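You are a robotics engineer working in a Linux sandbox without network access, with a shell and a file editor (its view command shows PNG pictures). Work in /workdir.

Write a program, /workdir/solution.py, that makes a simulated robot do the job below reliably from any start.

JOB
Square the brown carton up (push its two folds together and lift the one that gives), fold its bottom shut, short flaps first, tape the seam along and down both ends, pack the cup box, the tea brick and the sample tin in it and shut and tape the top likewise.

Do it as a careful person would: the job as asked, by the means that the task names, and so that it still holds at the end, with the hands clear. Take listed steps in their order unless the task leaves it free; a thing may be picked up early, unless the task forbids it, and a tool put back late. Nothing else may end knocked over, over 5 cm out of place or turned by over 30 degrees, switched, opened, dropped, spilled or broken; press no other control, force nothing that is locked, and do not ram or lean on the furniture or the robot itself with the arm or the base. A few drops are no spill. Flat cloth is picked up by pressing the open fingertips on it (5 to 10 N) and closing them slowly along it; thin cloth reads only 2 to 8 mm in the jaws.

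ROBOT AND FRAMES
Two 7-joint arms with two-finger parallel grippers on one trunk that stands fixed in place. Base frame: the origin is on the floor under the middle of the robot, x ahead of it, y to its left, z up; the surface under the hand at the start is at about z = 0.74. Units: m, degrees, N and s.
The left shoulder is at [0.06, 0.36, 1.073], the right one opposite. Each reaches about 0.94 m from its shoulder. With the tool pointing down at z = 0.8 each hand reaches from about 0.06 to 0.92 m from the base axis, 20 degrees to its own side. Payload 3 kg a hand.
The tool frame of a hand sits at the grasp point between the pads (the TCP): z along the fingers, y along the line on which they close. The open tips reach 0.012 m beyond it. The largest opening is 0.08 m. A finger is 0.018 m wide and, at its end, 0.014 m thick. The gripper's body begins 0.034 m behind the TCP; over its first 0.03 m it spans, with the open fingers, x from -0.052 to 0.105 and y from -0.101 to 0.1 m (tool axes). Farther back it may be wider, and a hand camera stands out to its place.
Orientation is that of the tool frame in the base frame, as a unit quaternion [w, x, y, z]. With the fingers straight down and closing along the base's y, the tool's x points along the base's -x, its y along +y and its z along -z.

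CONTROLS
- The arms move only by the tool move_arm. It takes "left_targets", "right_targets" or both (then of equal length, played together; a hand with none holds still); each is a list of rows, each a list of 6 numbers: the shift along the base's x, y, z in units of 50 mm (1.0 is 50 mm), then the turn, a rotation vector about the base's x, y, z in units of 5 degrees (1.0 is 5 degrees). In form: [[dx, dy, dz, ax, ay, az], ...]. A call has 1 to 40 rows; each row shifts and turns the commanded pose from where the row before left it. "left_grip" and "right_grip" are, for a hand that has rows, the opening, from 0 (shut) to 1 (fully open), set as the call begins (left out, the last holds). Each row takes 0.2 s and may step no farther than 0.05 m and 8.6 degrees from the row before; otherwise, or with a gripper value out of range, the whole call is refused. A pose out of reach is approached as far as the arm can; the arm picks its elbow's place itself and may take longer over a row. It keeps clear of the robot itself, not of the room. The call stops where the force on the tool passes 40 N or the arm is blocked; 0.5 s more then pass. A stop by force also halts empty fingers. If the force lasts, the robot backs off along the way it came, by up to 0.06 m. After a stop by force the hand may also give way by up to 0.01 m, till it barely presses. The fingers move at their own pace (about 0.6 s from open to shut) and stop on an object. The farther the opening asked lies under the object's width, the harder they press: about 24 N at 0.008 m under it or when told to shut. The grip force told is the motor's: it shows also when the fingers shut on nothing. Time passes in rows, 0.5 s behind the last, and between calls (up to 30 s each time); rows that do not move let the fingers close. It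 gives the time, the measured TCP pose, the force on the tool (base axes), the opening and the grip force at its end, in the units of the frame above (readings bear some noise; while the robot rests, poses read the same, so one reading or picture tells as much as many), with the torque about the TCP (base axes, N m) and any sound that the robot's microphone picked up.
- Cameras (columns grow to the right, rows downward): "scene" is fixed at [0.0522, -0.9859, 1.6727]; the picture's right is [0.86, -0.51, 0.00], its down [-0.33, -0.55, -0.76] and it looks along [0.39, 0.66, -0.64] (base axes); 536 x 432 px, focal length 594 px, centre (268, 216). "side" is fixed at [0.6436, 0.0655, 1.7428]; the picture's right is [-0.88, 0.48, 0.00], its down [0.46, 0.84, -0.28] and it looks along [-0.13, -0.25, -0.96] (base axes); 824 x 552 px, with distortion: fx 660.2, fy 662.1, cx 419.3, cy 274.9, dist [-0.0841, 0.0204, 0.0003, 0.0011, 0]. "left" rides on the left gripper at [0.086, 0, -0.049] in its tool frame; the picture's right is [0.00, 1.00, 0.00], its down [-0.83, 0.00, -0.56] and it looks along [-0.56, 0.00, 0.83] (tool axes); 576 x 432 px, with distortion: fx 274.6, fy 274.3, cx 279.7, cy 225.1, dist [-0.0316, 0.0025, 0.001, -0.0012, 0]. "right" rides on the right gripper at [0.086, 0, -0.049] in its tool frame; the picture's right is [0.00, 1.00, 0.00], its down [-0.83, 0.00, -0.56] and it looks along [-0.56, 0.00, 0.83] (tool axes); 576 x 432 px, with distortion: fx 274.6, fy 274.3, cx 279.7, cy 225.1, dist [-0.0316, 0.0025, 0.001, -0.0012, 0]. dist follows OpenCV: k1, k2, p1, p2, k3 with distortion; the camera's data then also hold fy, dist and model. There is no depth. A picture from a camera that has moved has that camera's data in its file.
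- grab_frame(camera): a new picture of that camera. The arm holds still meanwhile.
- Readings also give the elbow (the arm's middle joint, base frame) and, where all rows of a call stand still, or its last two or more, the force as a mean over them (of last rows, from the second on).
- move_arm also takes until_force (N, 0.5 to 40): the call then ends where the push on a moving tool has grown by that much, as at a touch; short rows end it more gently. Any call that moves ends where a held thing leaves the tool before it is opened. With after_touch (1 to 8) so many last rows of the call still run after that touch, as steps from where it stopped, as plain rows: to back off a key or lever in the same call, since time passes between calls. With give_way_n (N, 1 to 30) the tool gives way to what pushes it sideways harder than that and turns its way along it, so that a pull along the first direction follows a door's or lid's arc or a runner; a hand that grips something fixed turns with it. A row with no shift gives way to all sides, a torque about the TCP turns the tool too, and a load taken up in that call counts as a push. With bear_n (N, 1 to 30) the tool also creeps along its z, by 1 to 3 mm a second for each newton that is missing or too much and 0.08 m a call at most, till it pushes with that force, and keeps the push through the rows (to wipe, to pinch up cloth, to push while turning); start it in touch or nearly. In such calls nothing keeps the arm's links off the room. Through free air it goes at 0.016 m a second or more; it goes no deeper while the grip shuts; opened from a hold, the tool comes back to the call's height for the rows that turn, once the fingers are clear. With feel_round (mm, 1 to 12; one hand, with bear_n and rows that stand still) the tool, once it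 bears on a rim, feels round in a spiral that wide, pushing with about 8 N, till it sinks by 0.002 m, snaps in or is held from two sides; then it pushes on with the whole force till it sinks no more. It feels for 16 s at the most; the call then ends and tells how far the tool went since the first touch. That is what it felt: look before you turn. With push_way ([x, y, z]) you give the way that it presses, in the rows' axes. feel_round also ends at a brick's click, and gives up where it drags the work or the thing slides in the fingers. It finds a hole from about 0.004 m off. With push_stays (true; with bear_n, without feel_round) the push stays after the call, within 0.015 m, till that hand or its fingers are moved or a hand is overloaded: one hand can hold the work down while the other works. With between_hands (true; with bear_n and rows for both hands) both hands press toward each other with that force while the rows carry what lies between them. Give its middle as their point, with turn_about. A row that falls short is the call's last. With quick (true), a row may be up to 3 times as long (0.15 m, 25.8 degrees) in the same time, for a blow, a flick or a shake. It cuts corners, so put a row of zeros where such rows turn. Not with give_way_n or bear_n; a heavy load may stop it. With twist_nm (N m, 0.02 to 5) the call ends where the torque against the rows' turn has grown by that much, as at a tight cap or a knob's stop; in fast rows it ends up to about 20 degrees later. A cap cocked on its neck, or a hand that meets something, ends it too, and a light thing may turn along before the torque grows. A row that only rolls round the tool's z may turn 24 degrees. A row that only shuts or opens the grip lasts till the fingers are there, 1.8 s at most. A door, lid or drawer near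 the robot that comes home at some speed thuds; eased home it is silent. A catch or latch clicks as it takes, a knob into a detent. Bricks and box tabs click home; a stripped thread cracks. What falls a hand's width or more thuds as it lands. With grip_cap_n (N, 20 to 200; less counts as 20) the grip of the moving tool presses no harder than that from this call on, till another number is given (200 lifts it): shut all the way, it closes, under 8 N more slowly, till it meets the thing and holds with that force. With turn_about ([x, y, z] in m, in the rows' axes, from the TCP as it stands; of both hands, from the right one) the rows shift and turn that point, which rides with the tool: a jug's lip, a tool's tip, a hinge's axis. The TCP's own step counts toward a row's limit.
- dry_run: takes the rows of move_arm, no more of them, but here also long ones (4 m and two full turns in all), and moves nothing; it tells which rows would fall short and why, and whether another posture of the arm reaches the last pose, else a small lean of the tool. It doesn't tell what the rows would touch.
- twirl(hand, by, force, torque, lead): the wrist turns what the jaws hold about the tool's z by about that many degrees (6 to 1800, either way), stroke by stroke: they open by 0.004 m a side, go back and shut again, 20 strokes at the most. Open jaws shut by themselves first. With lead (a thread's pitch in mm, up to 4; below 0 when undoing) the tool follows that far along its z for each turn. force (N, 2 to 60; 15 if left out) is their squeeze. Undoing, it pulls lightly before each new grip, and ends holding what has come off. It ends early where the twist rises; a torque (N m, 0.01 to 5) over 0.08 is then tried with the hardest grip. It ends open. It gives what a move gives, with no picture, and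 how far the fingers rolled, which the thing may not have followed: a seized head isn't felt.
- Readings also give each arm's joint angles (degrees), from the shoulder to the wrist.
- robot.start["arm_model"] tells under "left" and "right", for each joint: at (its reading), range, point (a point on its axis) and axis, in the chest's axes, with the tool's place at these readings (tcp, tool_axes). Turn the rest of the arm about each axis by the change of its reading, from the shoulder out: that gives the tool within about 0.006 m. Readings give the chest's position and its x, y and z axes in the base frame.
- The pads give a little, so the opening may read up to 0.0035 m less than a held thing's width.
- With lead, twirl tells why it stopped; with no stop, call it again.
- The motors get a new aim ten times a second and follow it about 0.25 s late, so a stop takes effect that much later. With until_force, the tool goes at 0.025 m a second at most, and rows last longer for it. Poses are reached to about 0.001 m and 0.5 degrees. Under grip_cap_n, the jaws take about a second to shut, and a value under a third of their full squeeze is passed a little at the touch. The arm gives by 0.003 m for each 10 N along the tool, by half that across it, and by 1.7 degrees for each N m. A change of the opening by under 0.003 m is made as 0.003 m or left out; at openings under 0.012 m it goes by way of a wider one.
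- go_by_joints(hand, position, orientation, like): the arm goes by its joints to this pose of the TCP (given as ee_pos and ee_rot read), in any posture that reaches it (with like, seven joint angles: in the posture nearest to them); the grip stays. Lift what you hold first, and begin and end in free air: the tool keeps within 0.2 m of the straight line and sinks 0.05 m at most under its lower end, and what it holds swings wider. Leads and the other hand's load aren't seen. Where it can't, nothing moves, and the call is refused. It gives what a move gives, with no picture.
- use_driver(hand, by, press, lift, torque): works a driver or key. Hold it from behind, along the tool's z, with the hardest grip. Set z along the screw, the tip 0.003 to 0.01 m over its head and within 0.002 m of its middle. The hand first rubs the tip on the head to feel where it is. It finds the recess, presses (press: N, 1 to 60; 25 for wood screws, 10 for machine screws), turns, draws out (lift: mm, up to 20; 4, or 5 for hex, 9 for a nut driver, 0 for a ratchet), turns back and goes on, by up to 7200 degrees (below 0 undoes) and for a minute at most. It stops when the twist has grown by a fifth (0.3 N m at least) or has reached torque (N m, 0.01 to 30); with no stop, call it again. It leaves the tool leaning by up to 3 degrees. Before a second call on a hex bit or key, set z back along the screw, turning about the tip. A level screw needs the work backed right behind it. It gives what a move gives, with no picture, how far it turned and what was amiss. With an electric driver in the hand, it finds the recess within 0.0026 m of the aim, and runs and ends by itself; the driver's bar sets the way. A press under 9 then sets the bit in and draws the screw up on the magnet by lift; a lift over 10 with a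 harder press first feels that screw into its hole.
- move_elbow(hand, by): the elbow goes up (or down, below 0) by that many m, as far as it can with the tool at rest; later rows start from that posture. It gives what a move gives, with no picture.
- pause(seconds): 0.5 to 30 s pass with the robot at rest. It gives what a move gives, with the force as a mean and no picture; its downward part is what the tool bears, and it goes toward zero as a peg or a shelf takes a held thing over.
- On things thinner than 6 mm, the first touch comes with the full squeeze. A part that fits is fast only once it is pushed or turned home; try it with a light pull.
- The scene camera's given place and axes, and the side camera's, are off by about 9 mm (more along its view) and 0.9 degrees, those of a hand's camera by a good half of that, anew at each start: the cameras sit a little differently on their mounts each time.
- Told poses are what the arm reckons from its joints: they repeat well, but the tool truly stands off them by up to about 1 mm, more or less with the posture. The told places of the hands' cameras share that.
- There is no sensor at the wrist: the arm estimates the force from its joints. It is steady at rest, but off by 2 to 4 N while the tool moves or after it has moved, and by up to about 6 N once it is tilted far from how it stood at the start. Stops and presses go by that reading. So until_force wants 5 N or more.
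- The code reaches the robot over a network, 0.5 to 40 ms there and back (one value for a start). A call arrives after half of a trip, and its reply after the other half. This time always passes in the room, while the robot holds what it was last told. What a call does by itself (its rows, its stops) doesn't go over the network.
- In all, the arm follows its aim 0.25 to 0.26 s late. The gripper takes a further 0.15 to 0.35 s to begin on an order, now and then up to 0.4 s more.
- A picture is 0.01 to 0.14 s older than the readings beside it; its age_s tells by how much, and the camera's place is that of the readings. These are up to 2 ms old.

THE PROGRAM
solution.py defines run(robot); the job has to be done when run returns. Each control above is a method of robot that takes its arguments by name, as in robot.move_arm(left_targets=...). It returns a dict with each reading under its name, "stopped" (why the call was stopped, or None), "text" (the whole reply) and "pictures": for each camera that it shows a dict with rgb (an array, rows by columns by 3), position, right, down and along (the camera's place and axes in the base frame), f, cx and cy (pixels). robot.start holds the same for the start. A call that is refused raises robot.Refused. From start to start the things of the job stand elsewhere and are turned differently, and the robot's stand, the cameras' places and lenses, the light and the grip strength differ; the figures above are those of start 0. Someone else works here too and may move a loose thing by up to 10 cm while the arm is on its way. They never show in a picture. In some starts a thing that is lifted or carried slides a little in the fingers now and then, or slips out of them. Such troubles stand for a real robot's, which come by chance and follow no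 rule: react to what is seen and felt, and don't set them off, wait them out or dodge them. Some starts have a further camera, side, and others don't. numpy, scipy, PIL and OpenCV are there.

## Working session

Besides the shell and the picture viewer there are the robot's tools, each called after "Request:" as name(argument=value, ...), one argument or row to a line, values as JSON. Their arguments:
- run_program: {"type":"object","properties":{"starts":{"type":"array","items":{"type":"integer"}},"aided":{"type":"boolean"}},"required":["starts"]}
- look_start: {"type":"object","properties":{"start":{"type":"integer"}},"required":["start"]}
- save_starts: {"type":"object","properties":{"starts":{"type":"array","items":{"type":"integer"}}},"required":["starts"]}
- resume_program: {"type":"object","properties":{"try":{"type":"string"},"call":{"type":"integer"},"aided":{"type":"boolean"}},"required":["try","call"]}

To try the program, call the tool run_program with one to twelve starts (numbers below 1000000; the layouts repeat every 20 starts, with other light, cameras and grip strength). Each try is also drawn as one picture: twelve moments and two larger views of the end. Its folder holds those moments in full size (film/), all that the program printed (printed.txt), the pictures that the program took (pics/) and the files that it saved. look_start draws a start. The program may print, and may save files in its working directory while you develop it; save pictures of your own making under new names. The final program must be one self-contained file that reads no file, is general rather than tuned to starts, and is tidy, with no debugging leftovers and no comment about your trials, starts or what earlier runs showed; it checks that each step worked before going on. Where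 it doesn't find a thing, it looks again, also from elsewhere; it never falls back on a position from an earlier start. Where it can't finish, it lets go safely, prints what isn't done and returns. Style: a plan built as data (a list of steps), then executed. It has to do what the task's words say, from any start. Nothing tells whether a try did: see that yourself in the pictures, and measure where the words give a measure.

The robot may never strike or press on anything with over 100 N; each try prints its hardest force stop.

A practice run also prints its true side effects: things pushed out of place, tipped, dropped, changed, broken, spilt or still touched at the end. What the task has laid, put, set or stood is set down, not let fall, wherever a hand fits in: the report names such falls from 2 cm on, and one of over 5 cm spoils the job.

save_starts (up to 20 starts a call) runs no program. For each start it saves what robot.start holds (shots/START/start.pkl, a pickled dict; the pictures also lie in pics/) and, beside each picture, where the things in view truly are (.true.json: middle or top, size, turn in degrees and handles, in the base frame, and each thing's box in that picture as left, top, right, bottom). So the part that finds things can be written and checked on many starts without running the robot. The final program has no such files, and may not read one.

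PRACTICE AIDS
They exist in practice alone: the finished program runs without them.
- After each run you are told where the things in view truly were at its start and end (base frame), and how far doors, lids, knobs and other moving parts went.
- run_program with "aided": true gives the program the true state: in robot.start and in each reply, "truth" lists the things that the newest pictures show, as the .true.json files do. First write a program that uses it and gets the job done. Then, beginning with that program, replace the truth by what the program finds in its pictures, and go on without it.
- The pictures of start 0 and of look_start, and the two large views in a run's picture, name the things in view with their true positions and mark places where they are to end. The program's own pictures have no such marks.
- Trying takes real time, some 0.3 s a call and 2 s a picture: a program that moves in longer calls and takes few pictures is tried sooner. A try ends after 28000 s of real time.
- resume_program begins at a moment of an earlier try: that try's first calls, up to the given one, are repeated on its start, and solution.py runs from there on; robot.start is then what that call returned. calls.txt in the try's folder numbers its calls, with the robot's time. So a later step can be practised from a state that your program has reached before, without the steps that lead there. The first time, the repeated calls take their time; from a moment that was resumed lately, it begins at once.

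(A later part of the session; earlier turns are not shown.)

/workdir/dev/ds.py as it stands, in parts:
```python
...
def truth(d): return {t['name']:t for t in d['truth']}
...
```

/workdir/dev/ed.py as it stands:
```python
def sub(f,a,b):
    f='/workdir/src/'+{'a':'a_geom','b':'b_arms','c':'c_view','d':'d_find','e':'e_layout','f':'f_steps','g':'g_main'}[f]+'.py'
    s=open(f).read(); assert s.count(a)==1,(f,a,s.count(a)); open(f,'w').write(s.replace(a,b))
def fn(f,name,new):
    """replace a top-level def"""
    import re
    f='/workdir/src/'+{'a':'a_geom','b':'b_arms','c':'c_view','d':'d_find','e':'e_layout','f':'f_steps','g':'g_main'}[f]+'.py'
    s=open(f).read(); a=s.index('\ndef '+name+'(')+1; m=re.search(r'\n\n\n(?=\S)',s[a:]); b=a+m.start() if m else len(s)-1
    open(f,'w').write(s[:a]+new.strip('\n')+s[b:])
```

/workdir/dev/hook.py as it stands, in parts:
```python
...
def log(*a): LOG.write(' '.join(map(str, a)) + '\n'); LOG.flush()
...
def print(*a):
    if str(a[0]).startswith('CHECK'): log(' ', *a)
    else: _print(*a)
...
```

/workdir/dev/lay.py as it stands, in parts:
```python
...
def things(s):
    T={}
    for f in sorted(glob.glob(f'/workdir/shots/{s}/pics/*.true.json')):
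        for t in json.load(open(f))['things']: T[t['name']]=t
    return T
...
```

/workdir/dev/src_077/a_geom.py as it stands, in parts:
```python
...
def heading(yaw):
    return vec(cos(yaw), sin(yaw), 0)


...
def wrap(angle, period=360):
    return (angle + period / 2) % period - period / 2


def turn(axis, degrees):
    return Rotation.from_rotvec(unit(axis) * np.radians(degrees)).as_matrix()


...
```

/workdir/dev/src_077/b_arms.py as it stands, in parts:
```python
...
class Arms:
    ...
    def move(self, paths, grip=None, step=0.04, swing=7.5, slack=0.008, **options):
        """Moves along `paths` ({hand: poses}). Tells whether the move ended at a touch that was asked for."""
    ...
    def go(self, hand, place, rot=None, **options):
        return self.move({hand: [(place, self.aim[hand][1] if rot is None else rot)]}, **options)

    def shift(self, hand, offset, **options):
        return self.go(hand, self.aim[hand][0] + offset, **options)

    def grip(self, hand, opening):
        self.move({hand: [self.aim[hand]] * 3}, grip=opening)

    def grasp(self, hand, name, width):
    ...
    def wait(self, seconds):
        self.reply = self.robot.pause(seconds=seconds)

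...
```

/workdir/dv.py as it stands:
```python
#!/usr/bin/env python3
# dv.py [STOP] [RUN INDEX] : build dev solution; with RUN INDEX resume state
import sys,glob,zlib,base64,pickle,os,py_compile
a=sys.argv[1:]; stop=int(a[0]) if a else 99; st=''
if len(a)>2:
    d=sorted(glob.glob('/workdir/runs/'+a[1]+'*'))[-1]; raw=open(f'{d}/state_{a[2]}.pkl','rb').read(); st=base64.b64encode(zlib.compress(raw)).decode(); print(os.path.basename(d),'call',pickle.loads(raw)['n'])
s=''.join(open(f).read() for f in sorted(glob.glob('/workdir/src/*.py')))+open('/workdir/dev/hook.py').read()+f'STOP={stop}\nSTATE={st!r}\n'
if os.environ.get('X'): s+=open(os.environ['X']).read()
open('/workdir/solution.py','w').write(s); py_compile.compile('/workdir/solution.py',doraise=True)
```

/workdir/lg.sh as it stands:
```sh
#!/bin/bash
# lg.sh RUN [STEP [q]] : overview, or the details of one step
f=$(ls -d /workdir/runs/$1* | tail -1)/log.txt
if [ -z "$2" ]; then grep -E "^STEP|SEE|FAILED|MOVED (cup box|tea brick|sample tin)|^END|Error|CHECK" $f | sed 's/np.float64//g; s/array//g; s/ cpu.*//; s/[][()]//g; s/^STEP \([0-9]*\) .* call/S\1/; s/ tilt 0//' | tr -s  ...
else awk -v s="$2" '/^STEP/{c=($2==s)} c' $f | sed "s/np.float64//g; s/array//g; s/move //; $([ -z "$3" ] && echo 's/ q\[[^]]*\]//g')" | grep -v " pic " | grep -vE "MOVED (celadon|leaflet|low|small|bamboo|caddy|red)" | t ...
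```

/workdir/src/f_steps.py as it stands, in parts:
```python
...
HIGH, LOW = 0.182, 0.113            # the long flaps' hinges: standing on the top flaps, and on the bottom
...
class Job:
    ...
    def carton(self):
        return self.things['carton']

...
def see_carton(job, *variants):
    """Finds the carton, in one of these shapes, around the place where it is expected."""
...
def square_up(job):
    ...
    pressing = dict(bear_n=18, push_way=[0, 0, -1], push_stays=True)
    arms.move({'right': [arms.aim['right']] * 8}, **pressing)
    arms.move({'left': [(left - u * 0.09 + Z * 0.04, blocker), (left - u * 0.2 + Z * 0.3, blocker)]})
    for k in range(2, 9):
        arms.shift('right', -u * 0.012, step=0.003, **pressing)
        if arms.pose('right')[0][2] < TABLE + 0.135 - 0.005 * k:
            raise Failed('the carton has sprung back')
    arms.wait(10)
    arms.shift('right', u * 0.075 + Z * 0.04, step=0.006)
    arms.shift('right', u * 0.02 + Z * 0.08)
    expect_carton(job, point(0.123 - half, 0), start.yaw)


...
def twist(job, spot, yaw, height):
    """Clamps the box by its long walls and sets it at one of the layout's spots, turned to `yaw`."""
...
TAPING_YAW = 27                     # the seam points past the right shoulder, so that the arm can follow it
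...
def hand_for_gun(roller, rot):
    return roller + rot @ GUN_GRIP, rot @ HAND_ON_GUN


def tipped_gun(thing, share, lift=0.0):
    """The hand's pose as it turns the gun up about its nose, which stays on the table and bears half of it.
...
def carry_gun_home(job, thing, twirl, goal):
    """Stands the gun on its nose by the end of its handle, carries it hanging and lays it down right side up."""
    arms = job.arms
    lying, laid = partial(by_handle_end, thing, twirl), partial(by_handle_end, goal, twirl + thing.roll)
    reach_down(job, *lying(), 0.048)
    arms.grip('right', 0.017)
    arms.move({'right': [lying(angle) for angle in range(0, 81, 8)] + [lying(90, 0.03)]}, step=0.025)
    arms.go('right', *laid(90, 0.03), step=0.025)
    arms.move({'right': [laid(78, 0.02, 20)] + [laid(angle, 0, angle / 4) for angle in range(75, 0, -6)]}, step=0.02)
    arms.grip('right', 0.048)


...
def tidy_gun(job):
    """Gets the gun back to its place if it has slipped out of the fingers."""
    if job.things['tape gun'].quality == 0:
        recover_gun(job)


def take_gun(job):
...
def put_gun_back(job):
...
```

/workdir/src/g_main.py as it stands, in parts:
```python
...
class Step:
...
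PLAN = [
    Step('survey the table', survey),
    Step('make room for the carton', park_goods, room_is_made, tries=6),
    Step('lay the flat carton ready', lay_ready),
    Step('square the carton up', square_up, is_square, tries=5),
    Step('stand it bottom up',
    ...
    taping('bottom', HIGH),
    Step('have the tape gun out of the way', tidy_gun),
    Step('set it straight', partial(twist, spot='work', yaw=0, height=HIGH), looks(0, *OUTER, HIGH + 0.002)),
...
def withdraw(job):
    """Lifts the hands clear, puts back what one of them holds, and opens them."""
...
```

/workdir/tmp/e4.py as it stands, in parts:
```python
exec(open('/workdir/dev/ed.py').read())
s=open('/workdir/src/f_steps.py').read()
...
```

```bash
cd /workdir
./lg.sh 080_start86 9 | tail -22 | cut -c1-200;  ./lg.sh 080_start86 10 q | grep -v "locate card" | cut -c1-220 | head -120
```

```text
 .169 318s r[ 0.373 -0.081 1.082] F[ 5 1 -1] g22 rip, rip, rip, rip GUN[ 0 1 -1] tilt90/89 G42
 .170 324s r[ 0.233 -0.152 1.032] F[ 3 1 -2] g22 rip, rip, rip, rip GUN[ 0 1 -1] tilt90/89 G42
 .171 326s l[ 0.526 -0.002 0.983] F[-1 1 -1] g68 
 .172 328s l[ 0.527 -0.004 0.936] F[-4 1 18] g68 ftf=2 
 .173 330s r[ 0.21 -0.163 1.015] F[ 3 0 -6] g22 GUN[0 0 0] tilt90/89 G41
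 .174 336s r[ 0.216 -0.16 0.96 ] F[-3 -3 -8] g22 rip, rip GUN[0 0 0] tilt90/89 G42
 .175 339s r[ 0.228 -0.154 0.997] F[ 4 2 -9] g22 GUN[0 1 0] tilt90/90 G42
 .176 341s r[ 0.236 -0.151 1.131] F[ 2 2 -8] g22 snap GUN[0 1 0] tilt90/89 G42
 .177 343s r[ 0.383 -0.357 1.19 ] F[ 4 0 -7] g22 GUN[ 1 0 -1] tilt90/90 G42
 .178 345s l[ 0.526 -0.001 1.094] F[-1 0 -2] g68 
 .179 346s r[ 0.417 -0.457 1.107] F[ 1 0 -3] g0 row 5 (right hand): the held thing left the tool; the comma thud 
 FAILED the tape gun slipped out of the fingers
 .180 347s l[ 0.526 -0.001 1.093] F[ 0 0 -1] g80 
 .181 349s l[ 0.526 -0.001 1.199] F[ 1 1 -1] g80 
 .182 351s r[ 0.417 -0.457 1.107] F[ 0 0 -4] g12 
 .183 352s r[ 0.416 -0.457 1.2 ] F[ 0 2 -6] g12 
 .184 357s l[0.49 0.16 1.172] F[-1 1 -1] g80 r[ 0.489 -0.228 1.173] F[0 0 0] g80 
 locate card 0.4634 -0.0338 27.2 q0.89 [ 2. 78. 77.]
 SEE carton 0.463 -0.034 27.2 q0.89 [ 2. 78. 77.] err (([-0.1, -0.8]), (-0.2)) bbf=90 fbf=90 lbf=90 rbf=90 rw=87 cpu 1.8
 .187 360s l[0.539 0.144 1.101] F[-1 1 0] g80 r[ 0.389 -0.212 1.101] F[ 0 0 -2] g80 
 CHECK tape top 68 tail 24 18 18 18 15 18 18 16 19 10 1 -1
 CHECK tape top 65 tail 61 50 47 43 41 38 38 34 27 11 1 0
STEP 10 have the tape gun out of the way call 189 t=360
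 .190 362s l[0.491 0.16 1.172] F[-2 1 -1] g80 q[ 34 -14 -10 118 0 79 -65] r[ 0.489 -0.228 1.173] F[-1 1 -2] g80 q[ -1 -18 15 122 7 80 -78] 
 SEE carton 0.464 -0.034 27.4 q0.90 [2.] err (([ 0.7, -1. ]), (-0.0)) bbf=90 fbf=90 lbf=90 rbf=90 rw=87 cpu 0.6
 .193 365s l[0.455 0.365 1.134] F[ 0 -1 -2] g80 q[ 15 -22 -15 130 -1 84 1] r[ 0.453 -0.366 1.134] F[0 0 1] g80 q[-20 -22 15 130 9 84 -10] 
 .196 367s l[0.452 0.179 1.094] F[-1 1 0] g80 q[ 25 -20 -5 137 13 65 14] r[ 0.45 -0.179 1.094] F[ 0 -2 0] g80 q[ -9 -23 26 137 25 69 4] 
 .199 370s l[0.557 0.346 1.098] F[-1 0 -1] g80 q[ 25 -15 -22 132 -10 55 -81] r[ 0.556 -0.347 1.099] F[-2 1 0] g80 q[ -7 -14 9 132 0 55 -89] 
 .202 372s l[0.639 0.259 1.101] F[-1 1 0] g80 q[ 31 2 -18 114 -13 58 -117] r[ 0.638 -0.26 1.103] F[ 2 0 -1] g80 q[ -1 2 14 113 -15 59 -115] 
 locate red or tape 0.5478 -0.3414 136.4 q0.29 []
 FAILED the tape gun was not found
 .205 376s l[0.639 0.26 1.101] F[-1 0 0] g80 q[ 31 2 -18 114 -13 58 -116] 
 .206 378s l[0.639 0.26 1.2 ] F[ 0 1 -2] g80 q[ 31 0 -17 102 -12 72 -119] 
 .207 379s r[ 0.638 -0.261 1.103] F[ 1 -1 -1] g80 q[ -1 2 14 113 -15 59 -115] 
 .208 380s r[ 0.637 -0.261 1.2 ] F[ 0 1 -2] g80 q[ -1 0 14 102 -13 72 -119] 
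STEP 10 have the tape gun out of the way call 208 t=380
 .209 382s l[0.491 0.16 1.172] F[ 0 1 -1] g80 q[ 37 -14 -12 118 0 79 -64] r[ 0.49 -0.228 1.174] F[0 0 0] g80 q[ -4 -18 17 122 8 80 -79] 
 .210 383s go_b r[ 0.49 -0.227 1.173] F[ 0 1 -2] g80 q[ 16 -18 0 122 3 80 -75] 
 SEE carton 0.464 -0.034 27.3 q0.89 [2.] err (([ 0.4, -1. ]), (-0.1)) bbf=90 fbf=90 lbf=90 rbf=90 rw=87 cpu 0.7
 .213 387s l[0.382 0.516 1.201] F[0 1 0] g80 q[ 6 -29 -24 123 -11 99 -14] r[ 0.381 -0.514 1.2 ] F[ 0 -1 -2] g80 q[-12 -27 -10 124 -5 98 -20] 
 .216 389s l[0.379 0.329 1.16 ] F[-2 1 0] g80 q[ 13 -38 -10 140 4 87 4] r[ 0.378 -0.328 1.158] F[0 0 0] g80 q[ -4 -38 2 140 11 88 -4] 
 .219 392s l[0.488 0.501 1.163] F[0 0 0] g80 q[ 26 -31 -36 131 -24 69 -89] r[ 0.487 -0.5 1.163] F[-1 0 2] g80 q[ 7 -26 -20 132 -15 67 -97] 
 .222 394s l[0.573 0.414 1.17 ] F[-1 0 -1] g80 q[ 39 -19 -37 123 -27 64 -123] r[ 0.571 -0.412 1.169] F[ 1 1 -1] g80 q[ 18 -16 -18 124 -19 62 -128] 
 locate red or tape 0.7183 -0.4818 264.6 q0.91 []
 .225 398s go_b r[ 0.571 -0.412 1.169] F[2 0 1] g80 q[ -2 -15 0 124 -14 60 -132] 
 .226 399s l[0.573 0.564 1.17 ] F[-1 0 -1] g80 q[ 37 -17 -51 119 -25 60 -140] 
 .227 405s r[ 0.668 -0.37 1.02 ] F[ 0 2 -1] g20 q[ -2 13 2 109 -1 58 5] GUN[-107 22 -246] tilt176/14 G0
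 .228 413s r[ 0.668 -0.37 0.82 ] F[0 0 0] g20 q[ -2 32 1 114 -1 34 6] GUN[-55 21 -52] tilt176/14 G0
 .229 416s r[ 0.668 -0.371 0.811] F[1 0 1] g20 q[ -2 33 1 114 -2 34 6] row 9 (right hand): the force on the tool changed by as muc GUN[-52 22 -41] tilt179/14 G1
 .230 420s r[ 0.52 -0.42 0.81] F[6 3 7] g20 q[ -8 17 0 144 0 19 -2] GUN[-49 22 -42] tilt180/15 G0
 .231 422s r[ 0.517 -0.42 1.056] F[ 0 0 -3] g20 q[ -8 -14 0 136 0 58 -2] GUN[-109 25 -282] tilt176/14 G0
 .232 426s l[0.492 0.161 1.174] F[-1 0 1] g80 q[ 45 -14 -19 118 -2 79 -64] r[ 0.489 -0.226 1.173] F[-1 0 0] g80 q[ 14 -17 2 121 3 80 -75] 
 .233 427s go_b l[0.49 0.159 1.173] F[-1 -1 -1] g80 q[ 24 -13 0 118 3 79 -67] 
 SEE carton 0.464 -0.034 27.3 q0.90 [2.] err (([ 0.5, -0.8]), (-0.2)) bbf=90 fbf=90 lbf=90 rbf=90 rw=87 cpu 0.6
 .236 430s l[0.401 0.414 1.182] F[-1 0 0] g80 q[ -1 -30 -8 129 -1 94 -7] r[ 0.4 -0.414 1.182] F[1 0 1] g80 q[ -9 -29 -1 129 2 95 -10] 
 .239 432s l[0.398 0.228 1.141] F[-2 -1 0] g80 q[ 8 -33 6 139 16 79 8] r[ 0.396 -0.227 1.14 ] F[-2 0 0] g80 q[ 0 -34 13 139 19 80 5] 
 .242 435s l[0.506 0.398 1.145] F[ 0 -1 -1] g80 q[ 14 -25 -15 134 -12 64 -85] r[ 0.505 -0.398 1.144] F[-1 1 -2] g80 q[ 6 -24 -8 134 -9 64 -88] 
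 .245 437s l[0.59 0.312 1.151] F[ 0 0 -2] g80 q[ 23 -10 -13 121 -18 62 -118] r[ 0.588 -0.31 1.15 ] F[ 0 1 -2] g80 q[ 14 -10 -5 121 -16 62 -119] 
 locate red or tape 0.5854 -0.5217 270.7 q0.63 []
 .248 441s l[0.59 0.462 1.15 ] F[ 0 0 -2] g80 q[ 16 -11 -23 122 -17 58 -134] 
 .249 448s r[ 0.547 -0.24 1.019] F[0 0 0] g48 q[ 7 -5 3 134 19 50 87] 
 .250 457s r[ 0.547 -0.24 0.822] F[ 0 1 -1] g48 q[ 6 19 6 137 32 24 73] 
 .251 460s r[ 0.547 -0.24 0.774] F[-1 1 0] g48 q[ 5 27 8 135 35 19 68] 
 .252 462s r[ 0.547 -0.24 0.774] F[0 1 0] g22 q[ 5 27 8 135 35 19 69] GUN[ 95 -34 -7] tilt176/0 G42
 .253 467s r[ 0.55 -0.521 1.064] F[-1 0 -4] g22 q[ -9 -2 -13 121 14 67 60] GUN[ 44 -34 -115] tilt134/0 G35
 .254 475s r[ 0.637 -0.547 1.065] F[ 2 0 -6] g22 q[ -15 10 -4 106 1 64 -185] GUN[ -24 -34 -148] tilt120/15 G35
 .255 480s r[ 0.4 -0.49 0.904] F[ 6 -1 1] g22 q[ -12 -15 -10 167 1 21 -191] row 24 (right hand): the force on the tool passed its limit GUN[ 49 -36 -109] tilt145/7 G42
 FAILED stopped in row 24 (right hand): the force on the tool passed its limit at 52 N (the readings are from after the stop); the commanded pose is now the measured one
 .256 481s l[0.59 0.462 1.15 ] F[-1 0 -1] g80 q[ 16 -12 -23 122 -17 58 -134] 
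 .257 482s l[0.59 0.462 1.201] F[ 0 0 -2] g80 q[ 16 -12 -22 116 -16 65 -135] 
 .258 485s r[ 0.402 -0.49 0.905] F[ 0 0 -3] g34 q[ -12 -15 -10 166 1 22 -191] 
 .259 486s r[ 0.4 -0.49 1.021] F[ 0 -1 -3] g34 q[ -14 -34 -8 160 -4 46 -186] 
STEP 10 have the tape gun out of the way call 259 t=486
 .260 489s l[0.49 0.159 1.175] F[0 1 0] g80 q[ 24 -14 0 118 3 79 -66] r[ 0.49 -0.226 1.171] F[ 1 -2 0] g80 q[-18 -20 30 121 12 82 -82] 
 .261 491s go_b r[ 0.49 -0.227 1.173] F[2 0 2] g80 q[ 16 -18 0 122 3 80 -74] 
 SEE carton 0.464 -0.034 27.3 q0.89 [2.] err (([ 0.3, -0.7]), (-0.2)) bbf=90 fbf=90 lbf=90 rbf=90 rw=87 cpu 0.5
 .264 494s l[0.454 0.364 1.136] F[-1 0 -1] g80 q[ 4 -22 -6 130 3 84 -2] r[ 0.454 -0.364 1.134] F[ 2 -2 1] g80 q[ -2 -21 -1 130 4 84 -4] 
 .267 496s l[0.45 0.178 1.095] F[-1 0 -1] g80 q[ 13 -21 6 137 17 66 11] r[ 0.451 -0.177 1.094] F[ 1 -1 -2] g80 q[ 8 -21 11 137 19 67 9] 
 .270 499s l[0.555 0.346 1.1 ] F[-1 1 -1] g80 q[ 14 -14 -11 132 -6 56 -83] r[ 0.557 -0.345 1.099] F[ 0 2 -1] g80 q[ 8 -14 -5 131 -5 55 -85] 
 .273 501s l[0.638 0.26 1.104] F[-1 0 0] g80 q[ 19 2 -6 113 -14 59 -116] r[ 0.638 -0.258 1.103] F[-1 0 -2] g80 q[ 14 2 -1 113 -14 59 -116] 
 locate red or tape 0.1959 -0.4883 181.3 q0.79 []
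 .276 506s l[0.638 0.409 1.104] F[-1 1 -3] g80 q[ 11 -1 -14 117 -12 54 -131] 
 .277 510s r[ 0.3 -0.424 1.02 ] F[ 2 0 -2] g20 q[ -4 -59 -12 172 -11 66 -97] GUN[-121 -53 -242] tilt176/14 G0
 .278 515s r[ 0.303 -0.425 0.916] F[-1 1 0] g20 q[ -72 -99 78 174 79 100 -157] GUN[ -93 -53 -141] tilt176/14 G0
 FAILED the right hand fell short of its aim
 .279 516s l[0.638 0.41 1.104] F[-1 0 -1] g80 q[ 11 -1 -14 117 -12 54 -131] 
 .280 518s l[0.637 0.409 1.201] F[ 0 1 -2] g80 q[ 11 -3 -13 106 -11 68 -133] 
 .281 519s r[ 0.303 -0.425 0.916] F[-1 1 -1] g32 q[ -72 -99 78 174 79 100 -157] 
 .282 521s r[ 0.302 -0.425 1.037] F[ 0 2 -3] g32 q[ -72 -84 48 165 48 94 -152] 
 .283 522s l[0.637 0.409 1.202] F[0 2 0] g80 q[ 11 -3 -13 106 -11 68 -133] 
 .284 522s l[0.637 0.409 1.202] F[0 2 0] g80 q[ 11 -3 -13 106 -11 68 -133] 
 .285 524s r[ 0.302 -0.425 1.036] F[ 0 1 -3] g44 q[ -72 -84 48 165 48 94 -152] 
 .286 526s r[ 0.302 -0.426 1.156] F[ 0 -1 -1] g44 q[ -78 -78 34 149 34 104 -152] 
END call 286 525.6 bbf=90 fbf=90 lbf=90 rbf=90 rw=87
```

View /workdir/runs/080_start86/film.png

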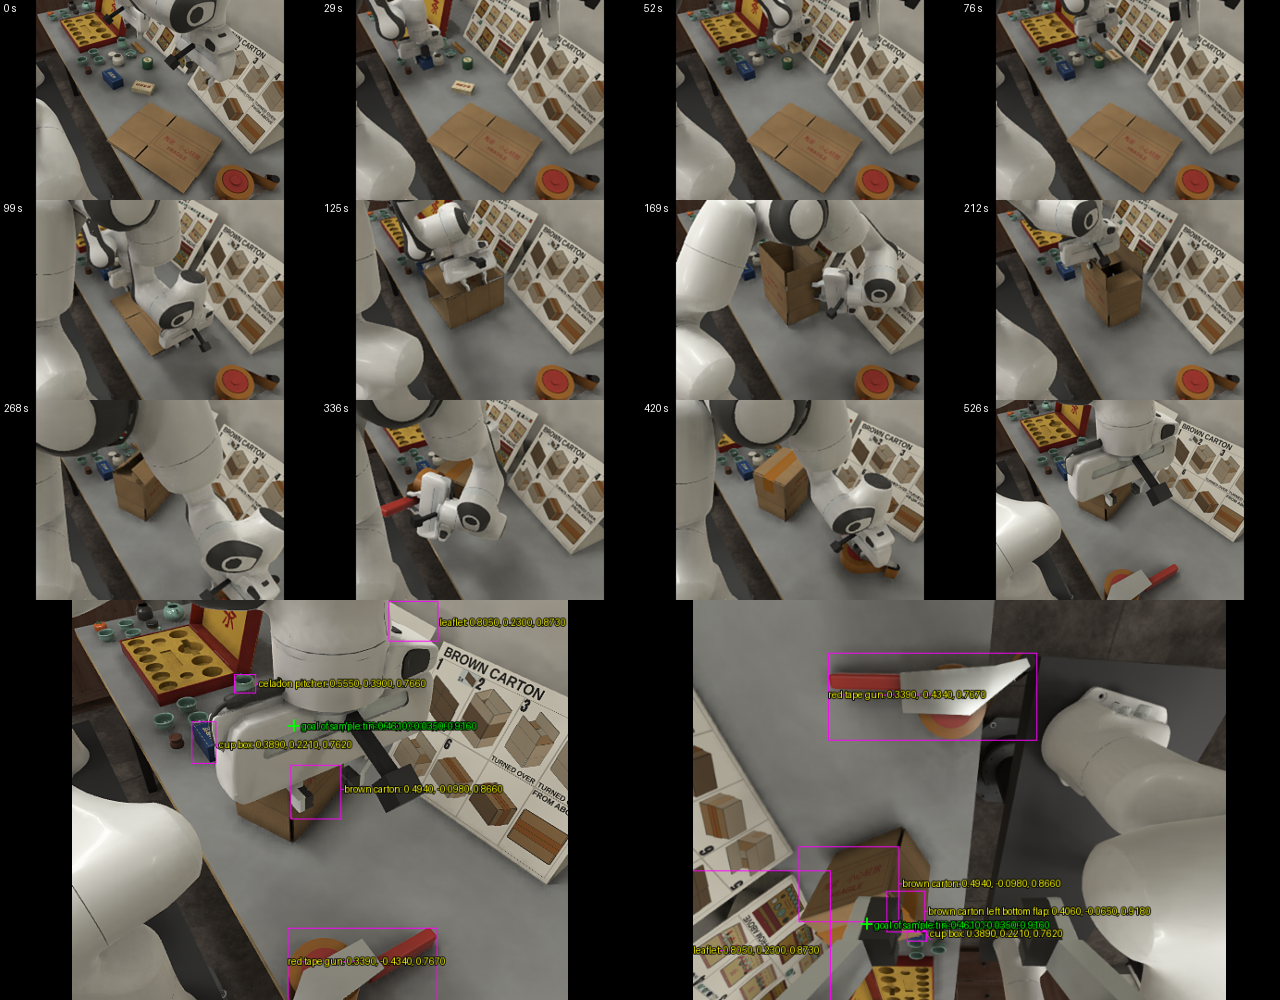

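```bash
cd /workdir && cat dev/x_drop.py; ./lg.sh 080_start94 3 q | grep -B3 -A3 FAILED | cut -c1-230 | head -12; for f in runs/07[47]*/log.txt runs/080*/log.txt runs/069*/log.txt; do grep -B1 "FAILED the tape gun slipped" $f | grep -v FAILED | grep move | sed "s|^|$(echo $f | cut -c6-16) |" | cut -c1-70; done
```

```text
DROPS=[(0.0,), (0.2,), (0.4,), (0.6,), (0.1,)]
def drop_test(job):
    arms=job.arms
    for k in range(len(DROPS)+1):
        for tries in range(4):
            try:
                if job.things['tape gun'].quality == 0: recover_gun(job)
                if np.linalg.norm(job.carton.place - job.layout.taping) > 0.02 or abs(wrap(job.carton.yaw - TAPING_YAW)) > 6:
                    log('  CHECK do twist'); twist(job, 'taping', TAPING_YAW, HIGH); see_carton(job, job.carton)
                take_gun(job); break
            except Failed as e:
                log('  FAILED',e); 
                job.things['tape gun'].quality=0; withdraw(job)
        else: return
        log('  CHECK took it',k)
        if k==len(DROPS): break
        yaw=job.carton.yaw; p=job.carton.place+heading(yaw)*0.1-heading(yaw+90)*0.22+Z*(HIGH+0.12)
        p1,r1=hand_for_gun(p,turn(Z,yaw)@turn(Y,40)@turn(X,90)); p0,r0=arms.aim['right']; s=DROPS[k][0]
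        try: arms.go('right',p0+(p1-p0)*s,Rotation.from_rotvec(Rotation.from_matrix(r1@r0.T).as_rotvec()*s).as_matrix()@r0)
        except Failed as e: log('  FAILED',e)
        arms.load=None
        with suppress(Failed): arms.grip('right',0.08)
        with suppress(Failed): arms.shift('right',-arms.aim['right'][1][:,2]*0.06)
        job.things['tape gun'].quality=0; withdraw(job)
    put_gun_back(job)
_search=search
def search(job,name,variants):
    try: _search(job,name,variants)
    finally:
        t=job.things[name]; tr=job.arms.robot.truth.get('red tape gun')
        log('  SEE search %.3f %.3f yaw %.0f roll %d q%.2f'%(t.x,t.y,t.yaw,t.roll,t.quality),tr and (tr['centre'],tr['yaw'],tr['tilt']))
def _tr(f):
    def g(job,*a): log('  CHECK do',f.__name__); return f(job,*a)
    return g
tip_gun_over,drag_gun,carry_gun_home=map(_tr,(tip_gun_over,drag_gun,carry_gun_home))
PLAN[9].action=drop_test; PLAN[9].check=None; PLAN[9].tries=1

_dt=PLAN[9].action
 .91 148s paus l[0.514 0.285 1.053] F[ 1 -1 -1] g48 q[ -1 -14 8 137 10 57 -90] r[ 0.508 -0.025 0.858] F[-2 -5 18] g48 q[ 41 36 5 100 -29 78 -28] 
 .92 153s r[ 0.503 -0.098 0.891] F[ 0 -1 0] g48 q[ 37 24 3 114 -31 74 -31] rw=110 
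 .93 154s r[ 0.502 -0.119 0.971] F[-1 0 -1] g48 q[ 36 15 3 115 -30 81 -36] rw=92 
 FAILED the right hand fell short of its aim
 .94 156s l[0.514 0.285 1.052] F[ 1 -1 -1] g60 q[ -1 -14 8 137 10 57 -90] 
 .95 158s l[0.513 0.285 1.172] F[ 1 1 -1] g60 q[ -1 -19 7 124 8 75 -88] 
 .96 159s r[ 0.503 -0.118 0.971] F[-1 0 -1] g60 q[ 36 15 3 115 -30 81 -36] 
074_start60    .391 759s move r[ 0.421 -0.571  0.814] F[2 0 2] g0 q[ -
077_start79    .391 798s move r[ 0.429 -0.432  0.881] F[ 2  2 -1] g0 q
077_start82    .356 750s move r[ 0.538 -0.549  1.024] F[0 2 0] g0 q[-3
080_start86    .179 346s move r[ 0.417 -0.457  1.107] F[ 1  0 -3] g0 q
```

```bash
cd /workdir && cat > /tmp/e.py <<'E'
exec(open('/workdir/dev/ed.py').read())
sub('b',"""    def grip(self, hand, opening):
        self.move({hand: [self.aim[hand]] * 3}, grip=opening)
""","""    def grip(self, hand, opening, force=200):
        self.move({hand: [self.aim[hand]] * 3}, grip=opening, grip_cap_n=force)
""")
sub('f',"    arms.grip('right', 0.017)\n","    arms.grip('right', 0, force=20)         # so lightly that it swivels between the pads\n    arms.wait(1)\n")
sub('f',"""    arms.shift('right', u * 0.075 + Z * 0.04, step=0.006)
    arms.shift('right', u * 0.02 + Z * 0.08)
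""","""    arms.shift('right', u * 0.075 + Z * 0.04, step=0.006, slack=0.02)
    arms.shift('right', u * 0.02 + Z * 0.08, slack=0.02)
""")
sub('g',"Step('have the tape gun out of the way', tidy_gun)","Step('have the tape gun out of the way', tidy_gun, tries=5)")
E
python3 /tmp/e.py; cat > dev/x_drop.py <<'E'
NDROP=5
def drop_test(job):
    arms=job.arms; rng=np.random.default_rng(int(job.gun_rest.x*1e6))
    for k in range(NDROP+1):
        for tries in range(6):
            try:
                tidy_gun(job)
                if np.linalg.norm(job.carton.place - job.layout.taping) > 0.02 or abs(wrap(job.carton.yaw - TAPING_YAW)) > 6:
                    log('  CHECK do twist'); twist(job, 'taping', TAPING_YAW, HIGH); see_carton(job, job.carton)
                take_gun(job); break
            except Failed as e:
                log('  FAILED',e)
                if isinstance(e,Slipped): job.things['tape gun'].quality=0
                withdraw(job)
        else: print('gave up',k); return
        log('  CHECK took it',k,'call',arms.robot.n)
        if k==NDROP: break
        yaw=job.carton.yaw; back=rng.random()<.5; s=rng.uniform(0.1 if back else 0,0.8)
        along,across=(-0.1,-0.25) if back else (0.1,-0.22)
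        p=job.carton.place+heading(yaw)*along+heading(yaw+90)*across+Z*(rng.choice([HIGH,LOW])+0.12)
        A=hand_for_gun(p,turn(Z,yaw)@turn(Y,40)@turn(X,90)); B=arms.aim['right']
        if back: A,B=tipped_gun(job.gun_rest,1.35,0.12),A
        mix=lambda s:(B[0]+(A[0]-B[0])*s,Rotation.from_rotvec(Rotation.from_matrix(A[1]@B[1].T).as_rotvec()*s).as_matrix()@B[1])
        try: arms.go('right',*mix(s))
        except Failed as e: log('  FAILED',e)
        arms.load=None
        log('  CHECK drop',back,'%.2f'%s,arms.aim['right'][0])
        with suppress(Failed): arms.go('right',*mix(s+.2),grip=0.08,step=.012,swing=3)
        with suppress(Failed): arms.shift('right',-arms.aim['right'][1][:,2]*0.06)
        job.things['tape gun'].quality=0; withdraw(job)
    put_gun_back(job); print('recovered all')
_search=search
def search(job,name,variants):
    try: _search(job,name,variants)
    finally:
        t=job.things[name]; tr=job.arms.robot.truth.get('red tape gun')
        log('  SEE search %.3f %.3f yaw %.0f roll %d q%.2f'%(t.x,t.y,t.yaw,t.roll,t.quality),tr and (tr['centre'],tr['yaw'],tr['tilt']),'call',job.arms.robot.n)
def _tr(f):
    def g(job,*a): log('  CHECK do',f.__name__); return f(job,*a)
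    return g
tip_gun_over,drag_gun,carry_gun_home=map(_tr,(tip_gun_over,drag_gun,carry_gun_home))
PLAN[9].action=drop_test; PLAN[9].check=None; PLAN[9].tries=1
E
X=dev/x_drop.py ./dv.py 10
```

```text
(no output)
```

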